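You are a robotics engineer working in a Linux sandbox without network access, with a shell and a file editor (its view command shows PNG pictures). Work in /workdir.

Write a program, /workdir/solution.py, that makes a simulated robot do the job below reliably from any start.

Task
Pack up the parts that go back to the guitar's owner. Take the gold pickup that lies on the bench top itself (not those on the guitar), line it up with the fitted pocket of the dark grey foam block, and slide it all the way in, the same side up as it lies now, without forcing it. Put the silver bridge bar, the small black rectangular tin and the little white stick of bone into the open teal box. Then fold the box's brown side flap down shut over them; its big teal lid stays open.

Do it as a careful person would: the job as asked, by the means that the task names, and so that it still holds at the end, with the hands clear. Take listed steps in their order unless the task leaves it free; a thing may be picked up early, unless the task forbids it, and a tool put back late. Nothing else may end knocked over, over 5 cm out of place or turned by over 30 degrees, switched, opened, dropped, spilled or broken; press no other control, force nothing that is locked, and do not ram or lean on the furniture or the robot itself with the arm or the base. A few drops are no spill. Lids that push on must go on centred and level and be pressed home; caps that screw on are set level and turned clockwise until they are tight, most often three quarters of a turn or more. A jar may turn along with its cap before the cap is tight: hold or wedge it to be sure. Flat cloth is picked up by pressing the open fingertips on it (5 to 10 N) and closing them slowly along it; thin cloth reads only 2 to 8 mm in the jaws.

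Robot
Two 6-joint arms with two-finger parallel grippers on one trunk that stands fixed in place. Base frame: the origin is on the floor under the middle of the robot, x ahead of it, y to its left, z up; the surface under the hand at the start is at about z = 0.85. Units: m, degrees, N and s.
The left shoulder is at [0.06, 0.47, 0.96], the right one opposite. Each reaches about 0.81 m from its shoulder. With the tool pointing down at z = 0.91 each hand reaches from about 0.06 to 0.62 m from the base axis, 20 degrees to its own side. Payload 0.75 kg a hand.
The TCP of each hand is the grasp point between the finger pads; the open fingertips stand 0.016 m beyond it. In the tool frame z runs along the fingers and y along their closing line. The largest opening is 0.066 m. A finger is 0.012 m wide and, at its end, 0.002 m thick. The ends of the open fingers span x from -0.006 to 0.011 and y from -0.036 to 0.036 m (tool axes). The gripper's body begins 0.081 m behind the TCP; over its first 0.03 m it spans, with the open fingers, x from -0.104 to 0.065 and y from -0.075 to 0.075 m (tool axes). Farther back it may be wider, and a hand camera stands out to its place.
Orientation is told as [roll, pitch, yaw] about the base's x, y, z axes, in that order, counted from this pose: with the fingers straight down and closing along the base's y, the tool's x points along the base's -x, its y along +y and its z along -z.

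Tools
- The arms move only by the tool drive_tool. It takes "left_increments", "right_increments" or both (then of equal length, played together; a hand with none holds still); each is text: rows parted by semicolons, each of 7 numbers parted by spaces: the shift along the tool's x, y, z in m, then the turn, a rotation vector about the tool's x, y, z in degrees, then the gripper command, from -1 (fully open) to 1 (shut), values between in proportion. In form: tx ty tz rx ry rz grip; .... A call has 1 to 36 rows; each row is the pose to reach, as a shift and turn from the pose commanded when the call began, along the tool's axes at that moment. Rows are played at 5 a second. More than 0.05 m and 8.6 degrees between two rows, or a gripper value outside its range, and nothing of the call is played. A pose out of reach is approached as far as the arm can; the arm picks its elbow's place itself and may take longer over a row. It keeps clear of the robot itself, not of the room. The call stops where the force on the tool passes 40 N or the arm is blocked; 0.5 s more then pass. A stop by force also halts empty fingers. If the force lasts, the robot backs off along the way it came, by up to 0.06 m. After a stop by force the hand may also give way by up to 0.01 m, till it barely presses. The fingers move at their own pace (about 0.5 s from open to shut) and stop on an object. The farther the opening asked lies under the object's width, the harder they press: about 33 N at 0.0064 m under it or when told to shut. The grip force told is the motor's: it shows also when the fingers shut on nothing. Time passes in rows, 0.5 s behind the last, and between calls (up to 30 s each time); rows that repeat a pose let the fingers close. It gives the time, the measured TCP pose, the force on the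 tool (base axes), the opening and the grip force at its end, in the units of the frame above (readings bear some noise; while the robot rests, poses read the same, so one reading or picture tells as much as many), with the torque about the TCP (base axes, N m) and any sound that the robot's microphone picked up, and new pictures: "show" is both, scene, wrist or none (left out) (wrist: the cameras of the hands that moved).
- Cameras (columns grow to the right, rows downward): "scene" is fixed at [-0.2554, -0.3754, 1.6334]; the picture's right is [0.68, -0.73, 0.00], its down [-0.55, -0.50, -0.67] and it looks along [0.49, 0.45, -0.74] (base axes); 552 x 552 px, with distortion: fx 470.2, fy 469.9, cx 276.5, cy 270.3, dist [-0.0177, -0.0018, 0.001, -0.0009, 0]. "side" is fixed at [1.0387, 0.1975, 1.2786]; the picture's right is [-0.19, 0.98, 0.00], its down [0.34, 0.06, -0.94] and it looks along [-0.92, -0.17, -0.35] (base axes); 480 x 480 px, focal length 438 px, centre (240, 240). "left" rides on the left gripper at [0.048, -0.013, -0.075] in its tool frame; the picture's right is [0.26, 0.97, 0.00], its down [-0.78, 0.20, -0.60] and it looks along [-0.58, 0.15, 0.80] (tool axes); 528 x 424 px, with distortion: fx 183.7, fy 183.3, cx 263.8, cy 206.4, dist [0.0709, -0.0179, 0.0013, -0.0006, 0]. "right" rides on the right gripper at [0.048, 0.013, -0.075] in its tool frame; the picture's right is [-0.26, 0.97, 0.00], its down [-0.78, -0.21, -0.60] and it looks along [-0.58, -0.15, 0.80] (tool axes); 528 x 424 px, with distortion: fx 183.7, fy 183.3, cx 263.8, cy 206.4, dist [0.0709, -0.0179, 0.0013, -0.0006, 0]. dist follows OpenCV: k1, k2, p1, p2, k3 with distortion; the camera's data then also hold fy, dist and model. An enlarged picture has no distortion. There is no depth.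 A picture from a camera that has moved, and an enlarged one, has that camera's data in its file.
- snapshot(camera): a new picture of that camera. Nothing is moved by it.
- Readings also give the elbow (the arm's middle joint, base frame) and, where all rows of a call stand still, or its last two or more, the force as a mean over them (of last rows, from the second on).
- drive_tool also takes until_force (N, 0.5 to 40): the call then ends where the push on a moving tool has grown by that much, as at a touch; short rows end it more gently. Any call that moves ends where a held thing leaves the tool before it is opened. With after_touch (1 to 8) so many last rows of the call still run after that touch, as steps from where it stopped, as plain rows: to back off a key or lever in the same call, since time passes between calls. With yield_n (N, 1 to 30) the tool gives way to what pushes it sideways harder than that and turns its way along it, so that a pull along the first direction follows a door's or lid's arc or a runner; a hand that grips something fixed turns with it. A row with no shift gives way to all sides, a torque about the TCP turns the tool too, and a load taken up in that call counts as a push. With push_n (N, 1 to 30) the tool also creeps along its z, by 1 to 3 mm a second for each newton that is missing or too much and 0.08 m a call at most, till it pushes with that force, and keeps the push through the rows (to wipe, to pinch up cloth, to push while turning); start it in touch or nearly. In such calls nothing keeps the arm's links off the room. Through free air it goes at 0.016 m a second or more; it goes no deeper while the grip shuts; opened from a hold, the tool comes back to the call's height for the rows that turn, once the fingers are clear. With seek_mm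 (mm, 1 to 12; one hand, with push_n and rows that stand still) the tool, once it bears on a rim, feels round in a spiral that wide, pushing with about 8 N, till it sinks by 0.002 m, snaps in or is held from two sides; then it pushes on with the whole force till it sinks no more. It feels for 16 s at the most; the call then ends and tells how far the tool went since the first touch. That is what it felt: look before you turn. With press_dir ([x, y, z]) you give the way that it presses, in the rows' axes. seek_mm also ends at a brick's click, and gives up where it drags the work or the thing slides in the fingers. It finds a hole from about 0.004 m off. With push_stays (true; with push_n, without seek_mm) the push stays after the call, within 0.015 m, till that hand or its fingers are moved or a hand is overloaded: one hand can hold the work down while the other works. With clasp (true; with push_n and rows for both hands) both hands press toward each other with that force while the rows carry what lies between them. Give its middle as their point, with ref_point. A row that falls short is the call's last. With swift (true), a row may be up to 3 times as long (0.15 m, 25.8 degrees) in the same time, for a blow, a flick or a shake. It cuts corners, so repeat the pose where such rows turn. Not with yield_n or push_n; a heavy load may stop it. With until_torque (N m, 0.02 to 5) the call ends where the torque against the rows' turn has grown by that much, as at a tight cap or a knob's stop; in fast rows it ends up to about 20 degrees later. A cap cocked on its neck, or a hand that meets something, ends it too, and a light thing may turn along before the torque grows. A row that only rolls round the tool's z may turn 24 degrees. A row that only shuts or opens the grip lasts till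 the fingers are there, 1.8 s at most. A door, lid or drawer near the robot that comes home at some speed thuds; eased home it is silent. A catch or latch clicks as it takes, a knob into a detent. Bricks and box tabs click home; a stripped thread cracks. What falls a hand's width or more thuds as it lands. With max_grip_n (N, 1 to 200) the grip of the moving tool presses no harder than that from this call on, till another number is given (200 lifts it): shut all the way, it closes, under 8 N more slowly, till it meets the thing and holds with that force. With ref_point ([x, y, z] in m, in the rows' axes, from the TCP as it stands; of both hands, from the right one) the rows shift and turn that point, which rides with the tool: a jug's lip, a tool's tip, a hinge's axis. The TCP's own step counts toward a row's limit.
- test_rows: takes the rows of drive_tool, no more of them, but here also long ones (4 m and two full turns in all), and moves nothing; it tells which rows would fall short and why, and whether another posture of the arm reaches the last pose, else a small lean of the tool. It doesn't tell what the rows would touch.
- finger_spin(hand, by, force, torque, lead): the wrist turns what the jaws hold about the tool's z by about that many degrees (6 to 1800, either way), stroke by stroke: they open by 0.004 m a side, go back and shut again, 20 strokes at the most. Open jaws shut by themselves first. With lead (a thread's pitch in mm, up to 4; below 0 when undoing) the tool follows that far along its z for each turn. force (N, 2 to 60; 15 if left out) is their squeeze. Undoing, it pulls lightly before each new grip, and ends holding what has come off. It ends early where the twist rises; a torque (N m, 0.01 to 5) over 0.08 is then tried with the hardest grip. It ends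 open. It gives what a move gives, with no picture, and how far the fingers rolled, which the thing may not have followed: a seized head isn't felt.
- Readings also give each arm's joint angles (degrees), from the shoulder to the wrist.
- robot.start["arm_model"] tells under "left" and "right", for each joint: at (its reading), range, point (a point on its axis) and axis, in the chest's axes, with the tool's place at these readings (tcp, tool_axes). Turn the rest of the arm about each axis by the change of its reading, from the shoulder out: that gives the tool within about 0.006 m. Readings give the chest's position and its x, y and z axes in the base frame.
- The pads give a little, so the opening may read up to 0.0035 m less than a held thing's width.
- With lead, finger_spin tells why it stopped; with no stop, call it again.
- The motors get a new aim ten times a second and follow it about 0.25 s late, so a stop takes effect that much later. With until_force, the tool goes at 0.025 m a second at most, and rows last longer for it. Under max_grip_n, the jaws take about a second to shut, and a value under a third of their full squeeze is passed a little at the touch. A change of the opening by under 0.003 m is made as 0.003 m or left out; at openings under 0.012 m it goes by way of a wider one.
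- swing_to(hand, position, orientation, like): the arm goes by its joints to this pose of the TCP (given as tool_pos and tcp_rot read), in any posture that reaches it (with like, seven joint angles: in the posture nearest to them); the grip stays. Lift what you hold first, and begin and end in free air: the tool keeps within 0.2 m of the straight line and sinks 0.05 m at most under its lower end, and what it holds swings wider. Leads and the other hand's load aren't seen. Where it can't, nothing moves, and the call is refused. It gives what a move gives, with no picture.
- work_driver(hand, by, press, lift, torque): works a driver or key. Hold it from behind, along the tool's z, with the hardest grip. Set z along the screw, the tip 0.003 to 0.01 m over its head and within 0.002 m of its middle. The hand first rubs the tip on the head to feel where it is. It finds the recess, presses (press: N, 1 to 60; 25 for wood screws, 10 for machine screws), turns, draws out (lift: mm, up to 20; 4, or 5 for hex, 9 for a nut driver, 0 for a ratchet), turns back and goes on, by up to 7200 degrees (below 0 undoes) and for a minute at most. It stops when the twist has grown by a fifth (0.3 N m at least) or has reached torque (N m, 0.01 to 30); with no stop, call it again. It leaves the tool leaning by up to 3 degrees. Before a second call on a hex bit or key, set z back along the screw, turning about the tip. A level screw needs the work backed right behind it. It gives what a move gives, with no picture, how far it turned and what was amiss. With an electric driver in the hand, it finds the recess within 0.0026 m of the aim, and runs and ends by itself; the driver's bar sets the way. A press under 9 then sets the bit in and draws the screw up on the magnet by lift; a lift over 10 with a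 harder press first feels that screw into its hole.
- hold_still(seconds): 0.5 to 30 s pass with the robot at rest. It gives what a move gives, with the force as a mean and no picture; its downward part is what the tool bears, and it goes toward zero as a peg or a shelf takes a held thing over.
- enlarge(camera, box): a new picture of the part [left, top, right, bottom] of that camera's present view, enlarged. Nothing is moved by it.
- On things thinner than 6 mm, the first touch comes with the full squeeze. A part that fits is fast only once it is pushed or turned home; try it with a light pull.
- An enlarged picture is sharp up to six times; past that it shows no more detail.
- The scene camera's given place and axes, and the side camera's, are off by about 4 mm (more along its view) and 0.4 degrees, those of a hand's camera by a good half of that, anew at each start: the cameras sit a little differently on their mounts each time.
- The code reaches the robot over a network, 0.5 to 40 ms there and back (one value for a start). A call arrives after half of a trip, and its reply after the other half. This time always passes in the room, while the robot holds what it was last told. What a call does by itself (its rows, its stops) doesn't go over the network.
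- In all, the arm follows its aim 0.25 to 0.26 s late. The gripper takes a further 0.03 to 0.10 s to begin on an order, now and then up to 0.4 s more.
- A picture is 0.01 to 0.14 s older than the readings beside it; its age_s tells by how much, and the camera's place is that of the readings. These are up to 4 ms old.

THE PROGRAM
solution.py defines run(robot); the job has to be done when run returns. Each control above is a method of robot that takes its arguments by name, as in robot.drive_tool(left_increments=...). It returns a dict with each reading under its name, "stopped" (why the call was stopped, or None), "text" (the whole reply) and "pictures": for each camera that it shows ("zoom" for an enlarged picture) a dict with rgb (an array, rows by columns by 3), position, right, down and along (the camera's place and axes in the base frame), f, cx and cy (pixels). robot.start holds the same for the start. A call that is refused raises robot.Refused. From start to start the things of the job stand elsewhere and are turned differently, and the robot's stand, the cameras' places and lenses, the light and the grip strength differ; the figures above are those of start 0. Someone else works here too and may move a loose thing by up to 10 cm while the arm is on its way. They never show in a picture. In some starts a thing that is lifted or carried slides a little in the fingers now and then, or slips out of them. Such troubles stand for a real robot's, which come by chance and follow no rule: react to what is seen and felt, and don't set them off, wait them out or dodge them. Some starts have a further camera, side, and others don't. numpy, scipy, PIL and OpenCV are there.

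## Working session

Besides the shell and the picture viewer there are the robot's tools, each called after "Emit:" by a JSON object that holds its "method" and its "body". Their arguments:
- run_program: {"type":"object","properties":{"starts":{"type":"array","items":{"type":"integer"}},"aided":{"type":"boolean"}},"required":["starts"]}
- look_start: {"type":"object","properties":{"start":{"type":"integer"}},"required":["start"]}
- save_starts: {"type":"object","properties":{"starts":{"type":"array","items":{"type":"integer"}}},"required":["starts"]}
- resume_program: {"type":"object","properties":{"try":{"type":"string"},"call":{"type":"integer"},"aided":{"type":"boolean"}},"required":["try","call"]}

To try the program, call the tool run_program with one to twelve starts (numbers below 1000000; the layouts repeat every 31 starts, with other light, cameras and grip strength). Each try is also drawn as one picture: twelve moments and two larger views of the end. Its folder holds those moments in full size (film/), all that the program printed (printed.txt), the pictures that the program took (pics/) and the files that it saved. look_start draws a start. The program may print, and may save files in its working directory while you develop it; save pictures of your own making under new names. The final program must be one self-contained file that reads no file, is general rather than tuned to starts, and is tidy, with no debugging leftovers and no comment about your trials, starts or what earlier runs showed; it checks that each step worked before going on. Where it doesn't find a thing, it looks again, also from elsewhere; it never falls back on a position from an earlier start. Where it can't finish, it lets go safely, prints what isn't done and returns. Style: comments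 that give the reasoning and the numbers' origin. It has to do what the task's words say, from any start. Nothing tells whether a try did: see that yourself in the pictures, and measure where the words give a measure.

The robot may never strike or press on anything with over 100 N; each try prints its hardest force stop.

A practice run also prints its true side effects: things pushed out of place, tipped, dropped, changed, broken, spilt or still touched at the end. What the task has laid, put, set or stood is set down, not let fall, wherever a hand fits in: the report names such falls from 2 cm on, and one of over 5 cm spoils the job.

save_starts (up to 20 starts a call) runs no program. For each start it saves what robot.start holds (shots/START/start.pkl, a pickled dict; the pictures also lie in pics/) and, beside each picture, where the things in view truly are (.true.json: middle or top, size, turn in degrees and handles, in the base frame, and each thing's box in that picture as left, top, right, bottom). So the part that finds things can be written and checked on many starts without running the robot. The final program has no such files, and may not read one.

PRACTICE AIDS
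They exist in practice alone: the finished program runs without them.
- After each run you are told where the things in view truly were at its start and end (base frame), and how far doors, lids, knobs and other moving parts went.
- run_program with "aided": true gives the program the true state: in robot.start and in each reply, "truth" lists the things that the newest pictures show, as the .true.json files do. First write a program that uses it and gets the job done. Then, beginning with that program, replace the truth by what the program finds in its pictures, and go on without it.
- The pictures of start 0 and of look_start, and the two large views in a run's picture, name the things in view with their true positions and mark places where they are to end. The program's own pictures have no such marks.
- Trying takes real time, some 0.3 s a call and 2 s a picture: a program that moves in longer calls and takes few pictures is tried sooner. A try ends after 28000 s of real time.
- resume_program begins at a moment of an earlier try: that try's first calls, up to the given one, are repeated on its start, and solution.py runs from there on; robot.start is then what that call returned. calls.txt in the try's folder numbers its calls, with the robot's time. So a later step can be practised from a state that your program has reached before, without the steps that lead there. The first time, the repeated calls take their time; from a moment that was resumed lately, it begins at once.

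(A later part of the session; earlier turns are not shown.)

View /workdir/runs/057_start179/film.png

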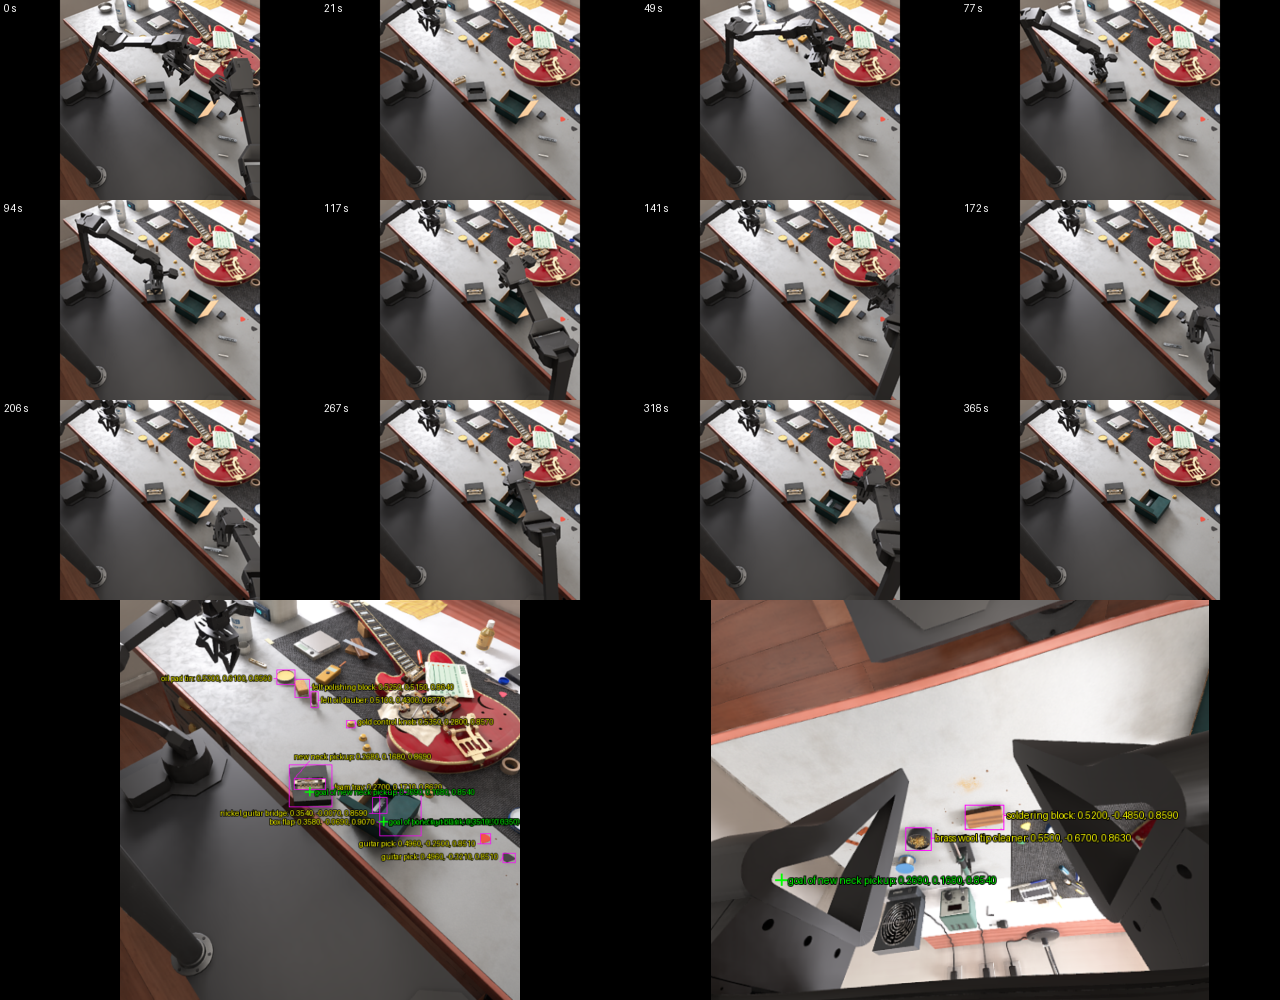

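Emit:
{"method": "run_program", "body": {"starts": [181,182,183,184,185,186,187,188,189,190,191,192]}}

```text
start 181: the program ran to its end; ended at 372 s after 203 calls; force stops 0; side effects: none; picture: runs/058_start181/film.png
truly, at the start (base frame, m): new neck pickup middle [0.408, 0.362, 0.865], turned -57.0 degrees; foam tray pocket top [0.274, 0.154, 0.854], turned 136.0 degrees; nickel guitar bridge middle [0.295, -0.311, 0.857], turned 168.0 degrees; pickup box top [0.321, -0.127, 0.853], turned -166.0 degrees; pick tin middle [0.408, -0.271, 0.854], turned -157.0 degrees; bone nut blank middle [0.305, -0.37, 0.854], turned 63.0 degrees; box flap middle [0.401, -0.107, 0.932], turned to 126.0 degrees (shut 0.0, open 170.0); box lid middle [0.345, -0.227, 0.974], turned to 118.2 degrees (shut 0.0, open 175.0); gold guitar bridge middle [0.505, 0.695, 0.857], turned -76.0 degrees; oil pad tin middle [0.53, 0.56, 0.856], turned -90.0 degrees; felt polishing block middle [0.525, 0.465, 0.864], turned -114.0 degrees; pickup box middle [0.321, -0.127, 0.878], turned -166.0 degrees; pick tin lid middle [0.408, -0.271, 0.86], turned to -0.0 degrees (shut 0.0, open 120.0); lid middle [0.57, 0.88, 1.043], turned -90.0 degrees; water bottle middle [0.57, 0.88, 0.949], turned -90.0 degrees; felt oil dauber middle [0.51, 0.38, 0.877], turned -55.0 degrees
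truly, at the end (base frame, m): new neck pickup middle [0.273, 0.164, 0.869], turned -44.0 degrees; foam tray pocket top [0.272, 0.164, 0.854], turned 137.0 degrees; nickel guitar bridge middle [0.358, -0.122, 0.86], turned -76.0 degrees; pickup box top [0.321, -0.127, 0.853], turned -166.0 degrees; pick tin middle [0.317, -0.156, 0.857], turned -17.0 degrees; bone nut blank middle [0.315, -0.107, 0.857], turned 14.0 degrees; box flap middle [0.354, -0.118, 0.907], turned to -0.0 degrees (shut 0.0, open 170.0); box lid middle [0.346, -0.227, 0.974], turned to 118.4 degrees (shut 0.0, open 175.0); soldering block middle [0.52, -0.535, 0.859], turned -90.0 degrees; guitar pick middle [0.496, -0.371, 0.851], turned 40.0 degrees; felt oil dauber middle [0.51, 0.38, 0.877], turned -55.0 degrees; felt polishing block middle [0.525, 0.465, 0.864], turned -114.0 degrees; oil pad tin middle [0.53, 0.56, 0.856], turned -90.0 degrees; guitar pick middle [0.496, -0.3, 0.851], turned -80.0 degrees; foam tray middle [0.271, 0.16, 0.862], turned 137.0 degrees; guitar pick middle [0.592, -0.43, 0.853], turned 110.0 degrees
truly, parts that move: box flap turns from 0 (shut) to 170 (open) degrees: 126 at the start, -0 to 126.1 on the way, -0 at the end; box lid turns from 0 (shut) to 175 (open) degrees: 118.2 at the start, 118.2 to 118.4 on the way, 118.4 at the end; pick tin lid turns from 0 (shut) to 120 (open) degrees: -0 at the start, -0 to -0 on the way, -0 at the end; scale key slides from 0 (shut) to 2 (open) mm: -0 at the start, -0 to -0 on the way, -0 at the end; neck tone pot shaft turns from 0 (shut) to 300 (open) degrees: 95 at the start, 95 to 95 on the way, 95 at the end; vibrato arm turns from 0 (shut) to 130 (open) degrees: 0 at the start, 0 to 0 on the way, 0 at the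 end
Trouble: the left arm was stopped (stopped in row 7 (left hand): the held thing left the tool; the commanded pose is now the measured one).
Done.

start 182: the program ran to its end; ended at 379 s after 197 calls; force stops 0; side effects: none; picture: runs/058_start182/film.png
truly, at the start (base frame, m): new neck pickup middle [0.25, 0.276, 0.865], turned -172.0 degrees; foam tray pocket top [0.346, 0.132, 0.854], turned -16.0 degrees; nickel guitar bridge middle [0.268, -0.243, 0.857], turned -26.0 degrees; pickup box top [0.311, -0.065, 0.853], turned -147.0 degrees; pick tin middle [0.436, -0.332, 0.854], turned 83.0 degrees; bone nut blank middle [0.392, -0.388, 0.854], turned 83.0 degrees; box flap middle [0.381, -0.02, 0.932], turned to 126.0 degrees (shut 0.0, open 170.0); box lid middle [0.367, -0.151, 0.974], turned to 118.2 degrees (shut 0.0, open 175.0); pickup box middle [0.311, -0.065, 0.878], turned -147.0 degrees; foam tray middle [0.346, 0.136, 0.862], turned -16.0 degrees; gold control knob middle [0.502, -0.065, 0.857], turned -90.0 degrees; gold control knob middle [0.498, 0.172, 0.857], turned -90.0 degrees; pick tin lid middle [0.437, -0.332, 0.86], turned to -0.0 degrees (shut 0.0, open 120.0); guitar pick middle [0.496, -0.25, 0.851], turned -80.0 degrees; gold control knob middle [0.52, 0.21, 0.857], turned -90.0 degrees; guitar pick middle [0.496, -0.321, 0.851], turned 40.0 degrees
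truly, at the end (base frame, m): new neck pickup middle [0.338, 0.128, 0.869], turned 164.0 degrees; foam tray pocket top [0.338, 0.129, 0.854], turned -16.0 degrees; nickel guitar bridge middle [0.341, -0.053, 0.86], turned -56.0 degrees; pickup box top [0.312, -0.065, 0.853], turned -147.0 degrees; pick tin middle [0.32, -0.093, 0.857], turned -146.0 degrees; bone nut blank middle [0.297, -0.052, 0.857], turned -149.0 degrees; box flap middle [0.341, -0.046, 0.907], turned to -0.0 degrees (shut 0.0, open 170.0); felt oil dauber middle [0.51, 0.43, 0.877], turned -55.0 degrees; soldering block middle [0.52, -0.485, 0.859], turned -90.0 degrees; box lid middle [0.369, -0.151, 0.974], turned to 118.5 degrees (shut 0.0, open 175.0); guitar pick middle [0.496, -0.321, 0.851], turned 40.0 degrees; brass wool tip cleaner middle [0.55, -0.67, 0.863], turned -90.0 degrees; gold control knob middle [0.535, 0.28, 0.857], turned -90.0 degrees; guitar pick middle [0.496, -0.25, 0.851], turned -80.0 degrees; guitar pick middle [0.592, -0.379, 0.853], turned 110.0 degrees; foam tray middle [0.338, 0.133, 0.862], turned -16.0 degrees
truly, parts that move: box flap turns from 0 (shut) to 170 (open) degrees: 126 at the start, -0 to 126 on the way, -0 at the end; box lid turns from 0 (shut) to 175 (open) degrees: 118.2 at the start, 118.2 to 118.5 on the way, 118.5 at the end; pick tin lid turns from 0 (shut) to 120 (open) degrees: -0 at the start, -0 to 1.1 on the way, -0 at the end; neck tone pot shaft turns from 0 (shut) to 300 (open) degrees: 95 at the start, 95 to 95 on the way, 95 at the end; vibrato arm turns from 0 (shut) to 130 (open) degrees: 0 at the start, 0 to 0 on the way, 0 at the end
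Trouble: the box had to be looked for.
Done.

start 183: the program ran to its end; ended at 336 s after 185 calls; force stops 0; side effects: none; picture: runs/058_start183/film.png
truly, at the start (base frame, m): new neck pickup middle [0.47, 0.426, 0.865], turned 94.0 degrees; foam tray pocket top [0.395, 0.166, 0.854], turned -137.0 degrees; nickel guitar bridge middle [0.283, -0.067, 0.857], turned -59.0 degrees; pickup box top [0.422, -0.051, 0.853], turned -95.0 degrees; pick tin middle [0.468, -0.164, 0.854], turned 49.0 degrees; bone nut blank middle [0.502, -0.263, 0.854], turned 97.0 degrees; box flap middle [0.429, 0.031, 0.932], turned to 126.0 degrees (shut 0.0, open 170.0); pickup box middle [0.422, -0.051, 0.878], turned -95.0 degrees; foam tray middle [0.398, 0.164, 0.862], turned -137.0 degrees; box lid middle [0.524, -0.061, 0.974], turned to 118.2 degrees (shut 0.0, open 175.0); pick tin lid middle [0.468, -0.164, 0.86], turned to -0.0 degrees (shut 0.0, open 120.0); guitar pick middle [0.546, -0.2, 0.851], turned -80.0 degrees; gold control knob middle [0.552, -0.015, 0.857], turned -90.0 degrees; gold control knob middle [0.548, 0.222, 0.857], turned -90.0 degrees; guitar pick middle [0.546, -0.271, 0.851], turned 40.0 degrees; gold control knob middle [0.57, 0.26, 0.857], turned -90.0 degrees
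truly, at the end (base frame, m): new neck pickup middle [0.387, 0.168, 0.869], turned 44.0 degrees; foam tray pocket top [0.388, 0.168, 0.854], turned -136.0 degrees; nickel guitar bridge middle [0.421, -0.023, 0.86], turned -5.0 degrees; pickup box top [0.422, -0.051, 0.853], turned -96.0 degrees; pick tin middle [0.448, -0.065, 0.857], turned 81.0 degrees; bone nut blank middle [0.401, -0.06, 0.857], turned -96.0 degrees; box flap middle [0.425, -0.017, 0.907], turned to -0.0 degrees (shut 0.0, open 170.0); felt oil dauber middle [0.56, 0.48, 0.877], turned -55.0 degrees; soldering block middle [0.57, -0.435, 0.859], turned -90.0 degrees; felt polishing block middle [0.575, 0.565, 0.864], turned -114.0 degrees; foam tray middle [0.391, 0.166, 0.862], turned -136.0 degrees; oil pad tin middle [0.58, 0.66, 0.856], turned -90.0 degrees; brass wool tip cleaner middle [0.6, -0.62, 0.863], turned -90.0 degrees
truly, parts that move: box flap turns from 0 (shut) to 170 (open) degrees: 126 at the start, -0 to 126.1 on the way, -0 at the end; box lid turns from 0 (shut) to 175 (open) degrees: 118.2 at the start, 118.2 to 118.5 on the way, 118.5 at the end; pick tin lid turns from 0 (shut) to 120 (open) degrees: -0 at the start, -0 to -0 on the way, -0 at the end; neck tone pot shaft turns from 0 (shut) to 300 (open) degrees: 95 at the start, 95 to 95 on the way, 95 at the end; vibrato arm turns from 0 (shut) to 130 (open) degrees: 0 at the start, 0 to 0 on the way, 0 at the end; bridge tone pot shaft turns from 0 (shut) to 300 (open) degrees: 205 at the start, 205 to 205 on the way, 205 at the end
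Done.

start 184: the program ran to its end; ended at 363 s after 207 calls; force stops 0; side effects: none; picture: runs/058_start184/film.png
truly, at the start (base frame, m): new neck pickup middle [0.244, 0.343, 0.865], turned -127.0 degrees; foam tray pocket top [0.313, 0.165, 0.854], turned 91.0 degrees; nickel guitar bridge middle [0.236, -0.184, 0.857], turned -67.0 degrees; pickup box top [0.351, -0.029, 0.853], turned -107.0 degrees; pick tin middle [0.393, -0.155, 0.854], turned 178.0 degrees; bone nut blank middle [0.278, -0.378, 0.854], turned -109.0 degrees; box flap middle [0.374, 0.05, 0.932], turned to 126.0 degrees (shut 0.0, open 170.0); foam tray middle [0.309, 0.164, 0.862], turned 91.0 degrees; box lid middle [0.449, -0.058, 0.974], turned to 118.2 degrees (shut 0.0, open 175.0); pickup box middle [0.351, -0.029, 0.878], turned -107.0 degrees; pick tin lid middle [0.393, -0.154, 0.86], turned to -0.0 degrees (shut 0.0, open 120.0); gold control knob middle [0.498, 0.172, 0.857], turned -90.0 degrees; gold control knob middle [0.502, -0.065, 0.857], turned -90.0 degrees; gold control knob middle [0.52, 0.21, 0.857], turned -90.0 degrees; guitar pick middle [0.496, -0.25, 0.851], turned -80.0 degrees; guitar pick middle [0.496, -0.321, 0.851], turned 40.0 degrees
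truly, at the end (base frame, m): new neck pickup middle [0.306, 0.159, 0.869], turned -89.0 degrees; foam tray pocket top [0.307, 0.158, 0.854], turned 91.0 degrees; nickel guitar bridge middle [0.356, -0.004, 0.86], turned -16.0 degrees; pickup box top [0.352, -0.033, 0.853], turned -107.0 degrees; pick tin middle [0.377, -0.051, 0.857], turned 77.0 degrees; bone nut blank middle [0.337, -0.042, 0.857], turned -106.0 degrees; box flap middle [0.361, 0.0, 0.907], turned to -0.0 degrees (shut 0.0, open 170.0); felt oil dauber middle [0.51, 0.43, 0.877], turned -55.0 degrees; felt polishing block middle [0.525, 0.515, 0.864], turned -114.0 degrees; soldering block middle [0.52, -0.485, 0.859], turned -90.0 degrees; guitar pick middle [0.496, -0.321, 0.851], turned 40.0 degrees; foam tray middle [0.304, 0.157, 0.862], turned 91.0 degrees; brass wool tip cleaner middle [0.55, -0.67, 0.863], turned -90.0 degrees; gold control knob middle [0.535, 0.28, 0.857], turned -90.0 degrees; guitar pick middle [0.496, -0.25, 0.851], turned -80.0 degrees; guitar pick middle [0.592, -0.379, 0.853], turned 110.0 degrees
truly, parts that move: box flap turns from 0 (shut) to 170 (open) degrees: 126 at the start, -0 to 126.1 on the way, -0 at the end; box lid turns from 0 (shut) to 175 (open) degrees: 118.2 at the start, 118.2 to 118.4 on the way, 118.4 at the end; pick tin lid turns from 0 (shut) to 120 (open) degrees: -0 at the start, -0 to -0 on the way, -0 at the end; neck tone pot shaft turns from 0 (shut) to 300 (open) degrees: 95 at the start, 95 to 95 on the way, 95 at the end; vibrato arm turns from 0 (shut) to 130 (open) degrees: 0 at the start, 0 to 0 on the way, 0 at the end
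Trouble: the left arm was stopped (stopped in row 12 (left hand): the held thing left the tool; the commanded pose is now the measured one).
Done.

start 185: the program ran to its end; ended at 326 s after 179 calls; force stops 0; side effects: none; picture: runs/058_start185/film.png
truly, at the start (base frame, m): new neck pickup middle [0.379, 0.415, 0.865], turned 109.0 degrees; foam tray pocket top [0.313, 0.1, 0.854], turned -65.0 degrees; nickel guitar bridge middle [0.308, -0.309, 0.857], turned -22.0 degrees; pickup box top [0.341, -0.102, 0.853], turned 91.0 degrees; pick tin middle [0.403, -0.326, 0.854], turned 146.0 degrees; bone nut blank middle [0.359, -0.247, 0.854], turned 8.0 degrees; box flap middle [0.342, -0.185, 0.932], turned to 126.0 degrees (shut 0.0, open 170.0); pick tin lid middle [0.403, -0.326, 0.86], turned to -0.0 degrees (shut 0.0, open 120.0); guitar pick middle [0.496, -0.321, 0.851], turned 40.0 degrees; soldering block middle [0.52, -0.485, 0.859], turned -90.0 degrees; oil pad tin middle [0.53, 0.61, 0.856], turned -90.0 degrees; gold guitar bridge middle [0.505, 0.745, 0.857], turned -76.0 degrees; felt polishing block middle [0.525, 0.515, 0.864], turned -114.0 degrees; guitar pick middle [0.592, -0.38, 0.853], turned 110.0 degrees; guitar pick middle [0.496, -0.25, 0.851], turned -80.0 degrees; alcohol pad dish middle [0.615, -0.29, 0.858], turned -90.0 degrees
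truly, at the end (base frame, m): new neck pickup middle [0.315, 0.11, 0.869], turned 115.0 degrees; foam tray pocket top [0.314, 0.109, 0.854], turned -65.0 degrees; nickel guitar bridge middle [0.348, -0.072, 0.86], turned 1.0 degrees; pickup box top [0.343, -0.099, 0.853], turned 91.0 degrees; pick tin middle [0.362, -0.111, 0.857], turned -91.0 degrees; bone nut blank middle [0.329, -0.114, 0.857], turned -90.0 degrees; box flap middle [0.344, -0.134, 0.907], turned to -0.0 degrees (shut 0.0, open 170.0); felt oil dauber middle [0.51, 0.43, 0.877], turned -55.0 degrees; soldering block middle [0.52, -0.485, 0.859], turned -90.0 degrees; felt polishing block middle [0.525, 0.515, 0.864], turned -114.0 degrees; guitar pick middle [0.496, -0.321, 0.851], turned 40.0 degrees; oil pad tin middle [0.53, 0.61, 0.856], turned -90.0 degrees; box lid middle [0.24, -0.101, 0.974], turned to 118.3 degrees (shut 0.0, open 175.0); brass wool tip cleaner middle [0.55, -0.67, 0.863], turned -90.0 degrees; gold control knob middle [0.535, 0.28, 0.857], turned -90.0 degrees; guitar pick middle [0.496, -0.25, 0.851], turned -80.0 degrees
truly, parts that move: box flap turns from 0 (shut) to 170 (open) degrees: 126 at the start, -0 to 126 on the way, -0 at the end; pick tin lid turns from 0 (shut) to 120 (open) degrees: -0 at the start, -0 to 0.5 on the way, -0 at the end; meter key slides from 0 (shut) to 2 (open) mm: -0 at the start, -0 to -0 on the way, -0 at the end; scale key slides from 0 (shut) to 2 (open) mm: -0 at the start, -0 to -0 on the way, -0 at the end; box lid turns from 0 (shut) to 175 (open) degrees: 118.2 at the start, 118.2 to 118.3 on the way, 118.3 at the end; vibrato arm turns from 0 (shut) to 130 (open) degrees: 0 at the start, 0 to 0 on the way, 0 at the end
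Done.

start 186: the program ran to its end; ended at 332 s after 179 calls; force stops 0; side effects: none; picture: runs/058_start186/film.png
truly, at the start (base frame, m): new neck pickup middle [0.253, 0.374, 0.865], turned 49.0 degrees; foam tray pocket top [0.384, 0.226, 0.854], turned -59.0 degrees; nickel guitar bridge middle [0.252, -0.301, 0.857], turned -176.0 degrees; pickup box top [0.289, -0.027, 0.853], turned 157.0 degrees; pick tin middle [0.375, -0.262, 0.854], turned -57.0 degrees; bone nut blank middle [0.41, -0.191, 0.854], turned 82.0 degrees; box flap middle [0.365, -0.059, 0.932], turned to 126.0 degrees (shut 0.0, open 170.0); box lid middle [0.248, -0.121, 0.974], turned to 118.2 degrees (shut 0.0, open 175.0); pickup box middle [0.289, -0.027, 0.878], turned 157.0 degrees; foam tray middle [0.387, 0.229, 0.862], turned -59.0 degrees; pick tin lid middle [0.374, -0.262, 0.86], turned to -0.0 degrees (shut 0.0, open 120.0); gold control knob middle [0.498, 0.172, 0.857], turned -90.0 degrees; gold control knob middle [0.502, -0.065, 0.857], turned -90.0 degrees; gold control knob middle [0.52, 0.21, 0.857], turned -90.0 degrees; guitar pick middle [0.496, -0.25, 0.851], turned -80.0 degrees; gold control knob middle [0.535, 0.28, 0.857], turned -90.0 degrees
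truly, at the end (base frame, m): new neck pickup middle [0.386, 0.235, 0.869], turned 121.0 degrees; foam tray pocket top [0.385, 0.235, 0.854], turned -59.0 degrees; nickel guitar bridge middle [0.297, 0.001, 0.86], turned -23.0 degrees; pickup box top [0.289, -0.026, 0.853], turned 157.0 degrees; pick tin middle [0.311, -0.048, 0.857], turned 68.0 degrees; bone nut blank middle [0.268, -0.029, 0.857], turned -113.0 degrees; box flap middle [0.321, -0.039, 0.907], turned to -0.0 degrees (shut 0.0, open 170.0); soldering block middle [0.52, -0.485, 0.859], turned -90.0 degrees; foam tray middle [0.388, 0.237, 0.862], turned -59.0 degrees; guitar pick middle [0.496, -0.321, 0.851], turned 40.0 degrees; box lid middle [0.248, -0.12, 0.974], turned to 118.4 degrees (shut 0.0, open 175.0); oil pad tin middle [0.53, 0.61, 0.856], turned -90.0 degrees; brass wool tip cleaner middle [0.55, -0.67, 0.863], turned -90.0 degrees; guitar pick middle [0.496, -0.25, 0.851], turned -80.0 degrees; guitar pick middle [0.592, -0.379, 0.853], turned 110.0 degrees; gold control knob middle [0.535, 0.28, 0.857], turned -90.0 degrees
truly, parts that move: box flap turns from 0 (shut) to 170 (open) degrees: 126 at the start, -0 to 126.1 on the way, -0 at the end; box lid turns from 0 (shut) to 175 (open) degrees: 118.2 at the start, 118.2 to 118.4 on the way, 118.4 at the end; pick tin lid turns from 0 (shut) to 120 (open) degrees: -0 at the start, -0 to -0 on the way, -0 at the end; neck tone pot shaft turns from 0 (shut) to 300 (open) degrees: 95 at the start, 95 to 95 on the way, 95 at the end; vibrato arm turns from 0 (shut) to 130 (open) degrees: 0 at the start, 0 to 0 on the way, 0 at the end
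Done.

start 187: the program ran to its end; ended at 381 s after 223 calls; force stops 0; side effects: none; picture: runs/058_start187/film.png
truly, at the start (base frame, m): new neck pickup middle [0.298, 0.399, 0.865], turned 63.0 degrees; foam tray pocket top [0.338, 0.171, 0.854], turned -145.0 degrees; nickel guitar bridge middle [0.262, -0.156, 0.857], turned 96.0 degrees; pickup box top [0.391, -0.04, 0.853], turned -12.0 degrees; pick tin middle [0.402, -0.279, 0.854], turned -133.0 degrees; bone nut blank middle [0.342, -0.334, 0.854], turned -139.0 degrees; box flap middle [0.31, -0.023, 0.932], turned to 126.0 degrees (shut 0.0, open 170.0); box lid middle [0.413, 0.061, 0.974], turned to 118.2 degrees (shut 0.0, open 175.0); foam tray middle [0.341, 0.169, 0.862], turned -145.0 degrees; pickup box middle [0.391, -0.04, 0.878], turned -12.0 degrees; pick tin lid middle [0.402, -0.279, 0.86], turned to -0.0 degrees (shut 0.0, open 120.0); gold control knob middle [0.502, -0.065, 0.857], turned -90.0 degrees; guitar pick middle [0.496, -0.25, 0.851], turned -80.0 degrees; gold control knob middle [0.498, 0.172, 0.857], turned -90.0 degrees; guitar pick middle [0.496, -0.321, 0.851], turned 40.0 degrees; gold control knob middle [0.52, 0.21, 0.857], turned -90.0 degrees
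truly, at the end (base frame, m): new neck pickup middle [0.338, 0.18, 0.869], turned -146.0 degrees; foam tray pocket top [0.339, 0.18, 0.854], turned -145.0 degrees; nickel guitar bridge middle [0.406, -0.006, 0.86], turned 169.0 degrees; pickup box top [0.397, -0.042, 0.853], turned -11.0 degrees; pick tin middle [0.412, -0.058, 0.857], turned -101.0 degrees; bone nut blank middle [0.369, -0.052, 0.857], turned -104.0 degrees; box flap middle [0.363, -0.036, 0.907], turned to -0.0 degrees (shut 0.0, open 170.0); felt oil dauber middle [0.51, 0.43, 0.877], turned -55.0 degrees; soldering block middle [0.52, -0.485, 0.859], turned -90.0 degrees; felt polishing block middle [0.525, 0.515, 0.864], turned -114.0 degrees; guitar pick middle [0.496, -0.321, 0.851], turned 40.0 degrees; foam tray middle [0.342, 0.178, 0.862], turned -145.0 degrees; brass wool tip cleaner middle [0.55, -0.67, 0.863], turned -90.0 degrees; guitar pick middle [0.496, -0.25, 0.851], turned -80.0 degrees; gold control knob middle [0.535, 0.28, 0.857], turned -90.0 degrees; guitar pick middle [0.592, -0.379, 0.853], turned 110.0 degrees
truly, parts that move: box flap turns from 0 (shut) to 170 (open) degrees: 126 at the start, -0 to 126.1 on the way, -0 at the end; box lid turns from 0 (shut) to 175 (open) degrees: 118.2 at the start, 118.2 to 118.9 on the way, 118.9 at the end; pick tin lid turns from 0 (shut) to 120 (open) degrees: -0 at the start, -0 to 0.4 on the way, -0 at the end; neck tone pot shaft turns from 0 (shut) to 300 (open) degrees: 95 at the start, 95 to 95 on the way, 95 at the end; vibrato arm turns from 0 (shut) to 130 (open) degrees: 0 at the start, 0 to 0 on the way, 0 at the end
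Trouble: the left arm was stopped (stopped in row 4 (left hand): the held thing left the tool; the commanded pose is now the measured one).
Trouble: the box is not where it was.
Trouble: the flap cannot be made out.
Done.

start 188: the program ran to its end; ended at 311 s after 183 calls; force stops 0; side effects: none; picture: runs/058_start188/film.png
truly, at the start (base frame, m): new neck pickup middle [0.313, 0.28, 0.865], turned -53.0 degrees; foam tray pocket top [0.348, 0.118, 0.854], turned -128.0 degrees; nickel guitar bridge middle [0.334, -0.249, 0.857], turned -88.0 degrees; pickup box top [0.341, -0.05, 0.853], turned 90.0 degrees; pick tin middle [0.489, -0.204, 0.854], turned -25.0 degrees; bone nut blank middle [0.345, -0.325, 0.854], turned 21.0 degrees; box flap middle [0.342, -0.133, 0.932], turned to 126.0 degrees (shut 0.0, open 170.0); box lid middle [0.239, -0.051, 0.974], turned to 118.2 degrees (shut 0.0, open 175.0); foam tray middle [0.351, 0.117, 0.862], turned -128.0 degrees; pickup box middle [0.341, -0.05, 0.878], turned 90.0 degrees; gold control knob middle [0.548, 0.172, 0.857], turned -90.0 degrees; pick tin lid middle [0.489, -0.205, 0.86], turned to -0.0 degrees (shut 0.0, open 120.0); gold control knob middle [0.552, -0.065, 0.857], turned -90.0 degrees; gold control knob middle [0.57, 0.21, 0.857], turned -90.0 degrees; guitar pick middle [0.546, -0.25, 0.851], turned -80.0 degrees; guitar pick middle [0.546, -0.321, 0.851], turned 40.0 degrees
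truly, at the end (base frame, m): new neck pickup middle [0.34, 0.117, 0.869], turned -127.0 degrees; foam tray pocket top [0.34, 0.116, 0.854], turned -127.0 degrees; nickel guitar bridge middle [0.347, -0.022, 0.86], turned 0.0 degrees; pickup box top [0.342, -0.049, 0.853], turned 91.0 degrees; pick tin middle [0.361, -0.071, 0.857], turned 90.0 degrees; bone nut blank middle [0.314, -0.062, 0.857], turned 93.0 degrees; box flap middle [0.343, -0.083, 0.907], turned to -0.0 degrees (shut 0.0, open 170.0); felt oil dauber middle [0.56, 0.43, 0.877], turned -55.0 degrees; soldering block middle [0.57, -0.485, 0.859], turned -90.0 degrees; felt polishing block middle [0.575, 0.515, 0.864], turned -114.0 degrees; guitar pick middle [0.546, -0.321, 0.851], turned 40.0 degrees; oil pad tin middle [0.58, 0.61, 0.856], turned -90.0 degrees
truly, parts that move: box flap turns from 0 (shut) to 170 (open) degrees: 126 at the start, -0 to 126 on the way, -0 at the end; box lid turns from 0 (shut) to 175 (open) degrees: 118.2 at the start, 118.2 to 118.6 on the way, 118.6 at the end; pick tin lid turns from 0 (shut) to 120 (open) degrees: -0 at the start, -0 to -0 on the way, -0 at the end; neck tone pot shaft turns from 0 (shut) to 300 (open) degrees: 95 at the start, 95 to 95 on the way, 95 at the end; vibrato arm turns from 0 (shut) to 130 (open) degrees: 0 at the start, 0 to 0 on the way, 0 at the end
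Done.

start 189: the program ran to its end; ended at 347 s after 195 calls; force stops 0; side effects: none; picture: runs/058_start189/film.png
truly, at the start (base frame, m): new neck pickup middle [0.256, 0.257, 0.865], turned 105.0 degrees; foam tray pocket top [0.266, 0.091, 0.854], turned -20.0 degrees; nickel guitar bridge middle [0.302, -0.191, 0.857], turned 62.0 degrees; pickup box top [0.417, -0.07, 0.853], turned -90.0 degrees; pick tin middle [0.44, -0.278, 0.854], turned 76.0 degrees; bone nut blank middle [0.392, -0.338, 0.854], turned 97.0 degrees; box flap middle [0.416, 0.013, 0.932], turned to 126.0 degrees (shut 0.0, open 170.0); foam tray middle [0.266, 0.095, 0.862], turned -20.0 degrees; pickup box middle [0.417, -0.07, 0.878], turned -90.0 degrees; box lid middle [0.519, -0.07, 0.974], turned to 118.2 degrees (shut 0.0, open 175.0); gold control knob middle [0.498, 0.172, 0.857], turned -90.0 degrees; pick tin lid middle [0.441, -0.278, 0.86], turned to -0.0 degrees (shut 0.0, open 120.0); gold control knob middle [0.502, -0.065, 0.857], turned -90.0 degrees; gold control knob middle [0.52, 0.21, 0.857], turned -90.0 degrees; guitar pick middle [0.496, -0.25, 0.851], turned -80.0 degrees; guitar pick middle [0.496, -0.321, 0.851], turned 40.0 degrees
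truly, at the end (base frame, m): new neck pickup middle [0.264, 0.098, 0.869], turned 160.0 degrees; foam tray pocket top [0.264, 0.098, 0.854], turned -20.0 degrees; nickel guitar bridge middle [0.413, -0.042, 0.86], turned -179.0 degrees; pickup box top [0.417, -0.072, 0.853], turned -90.0 degrees; pick tin middle [0.448, -0.085, 0.857], turned -90.0 degrees; bone nut blank middle [0.396, -0.083, 0.857], turned 90.0 degrees; box flap middle [0.416, -0.037, 0.907], turned to -0.0 degrees (shut 0.0, open 170.0); felt oil dauber middle [0.51, 0.43, 0.877], turned -55.0 degrees; felt polishing block middle [0.525, 0.515, 0.864], turned -114.0 degrees; soldering block middle [0.52, -0.485, 0.859], turned -90.0 degrees; oil pad tin middle [0.53, 0.61, 0.856], turned -90.0 degrees; guitar pick middle [0.496, -0.321, 0.851], turned 40.0 degrees; brass wool tip cleaner middle [0.55, -0.67, 0.863], turned -90.0 degrees; gold control knob middle [0.535, 0.28, 0.857], turned -90.0 degrees; gold guitar bridge middle [0.505, 0.745, 0.857], turned -76.0 degrees; guitar pick middle [0.496, -0.25, 0.851], turned -80.0 degrees
truly, parts that move: box flap turns from 0 (shut) to 170 (open) degrees: 126 at the start, -0 to 126.1 on the way, -0 at the end; box lid turns from 0 (shut) to 175 (open) degrees: 118.2 at the start, 118.2 to 118.5 on the way, 118.5 at the end; pick tin lid turns from 0 (shut) to 120 (open) degrees: -0 at the start, -0 to -0 on the way, -0 at the end; neck tone pot shaft turns from 0 (shut) to 300 (open) degrees: 95 at the start, 95 to 95 on the way, 95 at the end; vibrato arm turns from 0 (shut) to 130 (open) degrees: 0 at the start, 0 to 0 on the way, 0 at the end; bridge tone pot shaft turns from 0 (shut) to 300 (open) degrees: 205 at the start, 205 to 205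 on the way, 205 at the end
Done.

start 190: the program ran to its end; ended at 333 s after 184 calls; force stops 0; side effects: none; picture: runs/058_start190/film.png
truly, at the start (base frame, m): new neck pickup middle [0.248, 0.404, 0.865], turned 49.0 degrees; foam tray pocket top [0.288, 0.283, 0.854], turned -86.0 degrees; nickel guitar bridge middle [0.287, -0.323, 0.857], turned -124.0 degrees; pickup box top [0.37, 0.044, 0.853], turned 43.0 degrees; pick tin middle [0.409, -0.212, 0.854], turned -113.0 degrees; bone nut blank middle [0.397, -0.266, 0.854], turned -157.0 degrees; box flap middle [0.31, -0.013, 0.932], turned to 126.0 degrees (shut 0.0, open 170.0); box lid middle [0.3, 0.119, 0.974], turned to 118.2 degrees (shut 0.0, open 175.0); pick tin lid middle [0.408, -0.212, 0.86], turned to -0.0 degrees (shut 0.0, open 120.0); pickup box middle [0.37, 0.044, 0.878], turned 43.0 degrees; foam tray middle [0.291, 0.284, 0.862], turned -86.0 degrees; guitar pick middle [0.496, -0.2, 0.851], turned -80.0 degrees; guitar pick middle [0.496, -0.271, 0.851], turned 40.0 degrees; gold control knob middle [0.502, -0.015, 0.857], turned -90.0 degrees; gold control knob middle [0.498, 0.222, 0.857], turned -90.0 degrees; gold control knob middle [0.52, 0.26, 0.857], turned -90.0 degrees
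truly, at the end (base frame, m): new neck pickup middle [0.294, 0.29, 0.869], turned 93.0 degrees; foam tray pocket top [0.294, 0.29, 0.854], turned -86.0 degrees; nickel guitar bridge middle [0.4, 0.063, 0.86], turned 133.0 degrees; pickup box top [0.37, 0.044, 0.853], turned 43.0 degrees; pick tin middle [0.381, 0.015, 0.857], turned -47.0 degrees; bone nut blank middle [0.349, 0.05, 0.857], turned -166.0 degrees; box flap middle [0.345, 0.02, 0.907], turned to -0.0 degrees (shut 0.0, open 170.0); foam tray middle [0.297, 0.291, 0.862], turned -86.0 degrees; felt oil dauber middle [0.51, 0.48, 0.877], turned -55.0 degrees; soldering block middle [0.52, -0.435, 0.859], turned -90.0 degrees; felt polishing block middle [0.525, 0.565, 0.864], turned -114.0 degrees; box lid middle [0.299, 0.119, 0.974], turned to 118.5 degrees (shut 0.0, open 175.0); brass wool tip cleaner middle [0.55, -0.62, 0.863], turned -90.0 degrees; guitar pick middle [0.496, -0.271, 0.851], turned 40.0 degrees; oil pad tin middle [0.53, 0.66, 0.856], turned -90.0 degrees; gold control knob middle [0.535, 0.33, 0.857], turned -90.0 degrees
truly, parts that move: box flap turns from 0 (shut) to 170 (open) degrees: 126 at the start, -0 to 126 on the way, -0 at the end; box lid turns from 0 (shut) to 175 (open) degrees: 118.2 at the start, 118.2 to 118.5 on the way, 118.5 at the end; pick tin lid turns from 0 (shut) to 120 (open) degrees: -0 at the start, -0 to -0 on the way, -0 at the end; neck tone pot shaft turns from 0 (shut) to 300 (open) degrees: 95 at the start, 95 to 95 on the way, 95 at the end; vibrato arm turns from 0 (shut) to 130 (open) degrees: 0 at the start, 0 to 0 on the way, 0 at the end
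Done.

start 191: the program ran to its end; ended at 303 s after 178 calls; force stops 0; side effects: none; picture: runs/058_start191/film.png
truly, at the start (base frame, m): new neck pickup middle [0.398, 0.344, 0.865], turned -67.0 degrees; foam tray pocket top [0.308, 0.194, 0.854], turned -59.0 degrees; nickel guitar bridge middle [0.338, -0.24, 0.857], turned 96.0 degrees; pickup box top [0.319, -0.092, 0.853], turned 68.0 degrees; pick tin middle [0.388, -0.218, 0.854], turned 31.0 degrees; bone nut blank middle [0.42, -0.329, 0.854], turned 35.0 degrees; box flap middle [0.288, -0.169, 0.932], turned to 126.0 degrees (shut 0.0, open 170.0); box lid middle [0.224, -0.054, 0.974], turned to 118.2 degrees (shut 0.0, open 175.0); foam tray middle [0.311, 0.197, 0.862], turned -59.0 degrees; pickup box middle [0.319, -0.092, 0.878], turned 68.0 degrees; pick tin lid middle [0.388, -0.219, 0.86], turned to -0.0 degrees (shut 0.0, open 120.0); gold control knob middle [0.498, 0.172, 0.857], turned -90.0 degrees; gold control knob middle [0.502, -0.065, 0.857], turned -90.0 degrees; guitar pick middle [0.496, -0.25, 0.851], turned -80.0 degrees; gold control knob middle [0.52, 0.21, 0.857], turned -90.0 degrees; guitar pick middle [0.496, -0.321, 0.851], turned 40.0 degrees
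truly, at the end (base frame, m): new neck pickup middle [0.31, 0.203, 0.869], turned -58.0 degrees; foam tray pocket top [0.31, 0.203, 0.854], turned -58.0 degrees; nickel guitar bridge middle [0.326, -0.065, 0.86], turned 156.0 degrees; pickup box top [0.32, -0.09, 0.853], turned 68.0 degrees; pick tin middle [0.332, -0.113, 0.857], turned 66.0 degrees; bone nut blank middle [0.29, -0.09, 0.857], turned 71.0 degrees; box flap middle [0.308, -0.122, 0.907], turned to -0.0 degrees (shut 0.0, open 170.0); felt oil dauber middle [0.51, 0.43, 0.877], turned -55.0 degrees; felt polishing block middle [0.525, 0.515, 0.864], turned -114.0 degrees; soldering block middle [0.52, -0.485, 0.859], turned -90.0 degrees; foam tray middle [0.313, 0.206, 0.862], turned -58.0 degrees; oil pad tin middle [0.53, 0.61, 0.856], turned -90.0 degrees; guitar pick middle [0.496, -0.321, 0.851], turned 40.0 degrees; brass wool tip cleaner middle [0.55, -0.67, 0.863], turned -90.0 degrees; gold control knob middle [0.535, 0.28, 0.857], turned -90.0 degrees; guitar pick middle [0.496, -0.25, 0.851], turned -80.0 degrees
truly, parts that move: box flap turns from 0 (shut) to 170 (open) degrees: 126 at the start, -0 to 126.1 on the way, -0 at the end; box lid turns from 0 (shut) to 175 (open) degrees: 118.2 at the start, 118.2 to 118.3 on the way, 118.3 at the end; pick tin lid turns from 0 (shut) to 120 (open) degrees: -0 at the start, -0 to 0.2 on the way, -0 at the end; neck tone pot shaft turns from 0 (shut) to 300 (open) degrees: 95 at the start, 95 to 95 on the way, 95 at the end
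Done.

start 192: the program ran to its end; ended at 345 s after 187 calls; force stops 0; side effects: none; picture: runs/058_start192/film.png
truly, at the start (base frame, m): new neck pickup middle [0.443, 0.421, 0.865], turned -21.0 degrees; foam tray pocket top [0.393, 0.163, 0.854], turned -100.0 degrees; nickel guitar bridge middle [0.308, -0.183, 0.857], turned -168.0 degrees; pickup box top [0.443, -0.05, 0.853], turned -3.0 degrees; pick tin middle [0.46, -0.26, 0.854], turned 97.0 degrees; bone nut blank middle [0.517, -0.306, 0.854], turned -23.0 degrees; box flap middle [0.36, -0.047, 0.932], turned to 126.0 degrees (shut 0.0, open 170.0); box lid middle [0.448, 0.052, 0.974], turned to 118.2 degrees (shut 0.0, open 175.0); foam tray middle [0.397, 0.164, 0.862], turned -100.0 degrees; pickup box middle [0.443, -0.05, 0.878], turned -3.0 degrees; pick tin lid middle [0.461, -0.26, 0.86], turned to -0.0 degrees (shut 0.0, open 120.0); gold control knob middle [0.552, -0.015, 0.857], turned -90.0 degrees; gold control knob middle [0.548, 0.222, 0.857], turned -90.0 degrees; guitar pick middle [0.546, -0.2, 0.851], turned -80.0 degrees; gold control knob middle [0.57, 0.26, 0.857], turned -90.0 degrees; guitar pick middle [0.546, -0.271, 0.851], turned 40.0 degrees
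truly, at the end (base frame, m): new neck pickup middle [0.4, 0.168, 0.869], turned 81.0 degrees; foam tray pocket top [0.401, 0.168, 0.854], turned -99.0 degrees; nickel guitar bridge middle [0.456, -0.014, 0.86], turned -3.0 degrees; pickup box top [0.446, -0.048, 0.853], turned -3.0 degrees; pick tin middle [0.464, -0.063, 0.857], turned -93.0 degrees; bone nut blank middle [0.415, -0.059, 0.857], turned -93.0 degrees; box flap middle [0.411, -0.047, 0.907], turned to -0.0 degrees (shut 0.0, open 170.0); felt oil dauber middle [0.56, 0.48, 0.877], turned -55.0 degrees; felt polishing block middle [0.575, 0.565, 0.864], turned -114.0 degrees; soldering block middle [0.57, -0.435, 0.859], turned -90.0 degrees; foam tray middle [0.404, 0.168, 0.862], turned -99.0 degrees; oil pad tin middle [0.58, 0.66, 0.856], turned -90.0 degrees; brass wool tip cleaner middle [0.6, -0.62, 0.863], turned -90.0 degrees; gold control knob middle [0.585, 0.33, 0.857], turned -90.0 degrees; guitar pick middle [0.546, -0.271, 0.851], turned 40.0 degrees
truly, parts that move: box flap turns from 0 (shut) to 170 (open) degrees: 126 at the start, -0 to 126.1 on the way, -0 at the end; box lid turns from 0 (shut) to 175 (open) degrees: 118.2 at the start, 118.2 to 118.5 on the way, 118.5 at the end; pick tin lid turns from 0 (shut) to 120 (open) degrees: -0 at the start, -0 to -0 on the way, -0 at the end; neck tone pot shaft turns from 0 (shut) to 300 (open) degrees: 95 at the start, 95 to 95 on the way, 95 at the end; vibrato arm turns from 0 (shut) to 130 (open) degrees: 0 at the start, 0 to 0 on the way, 0 at the end
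Done.
```

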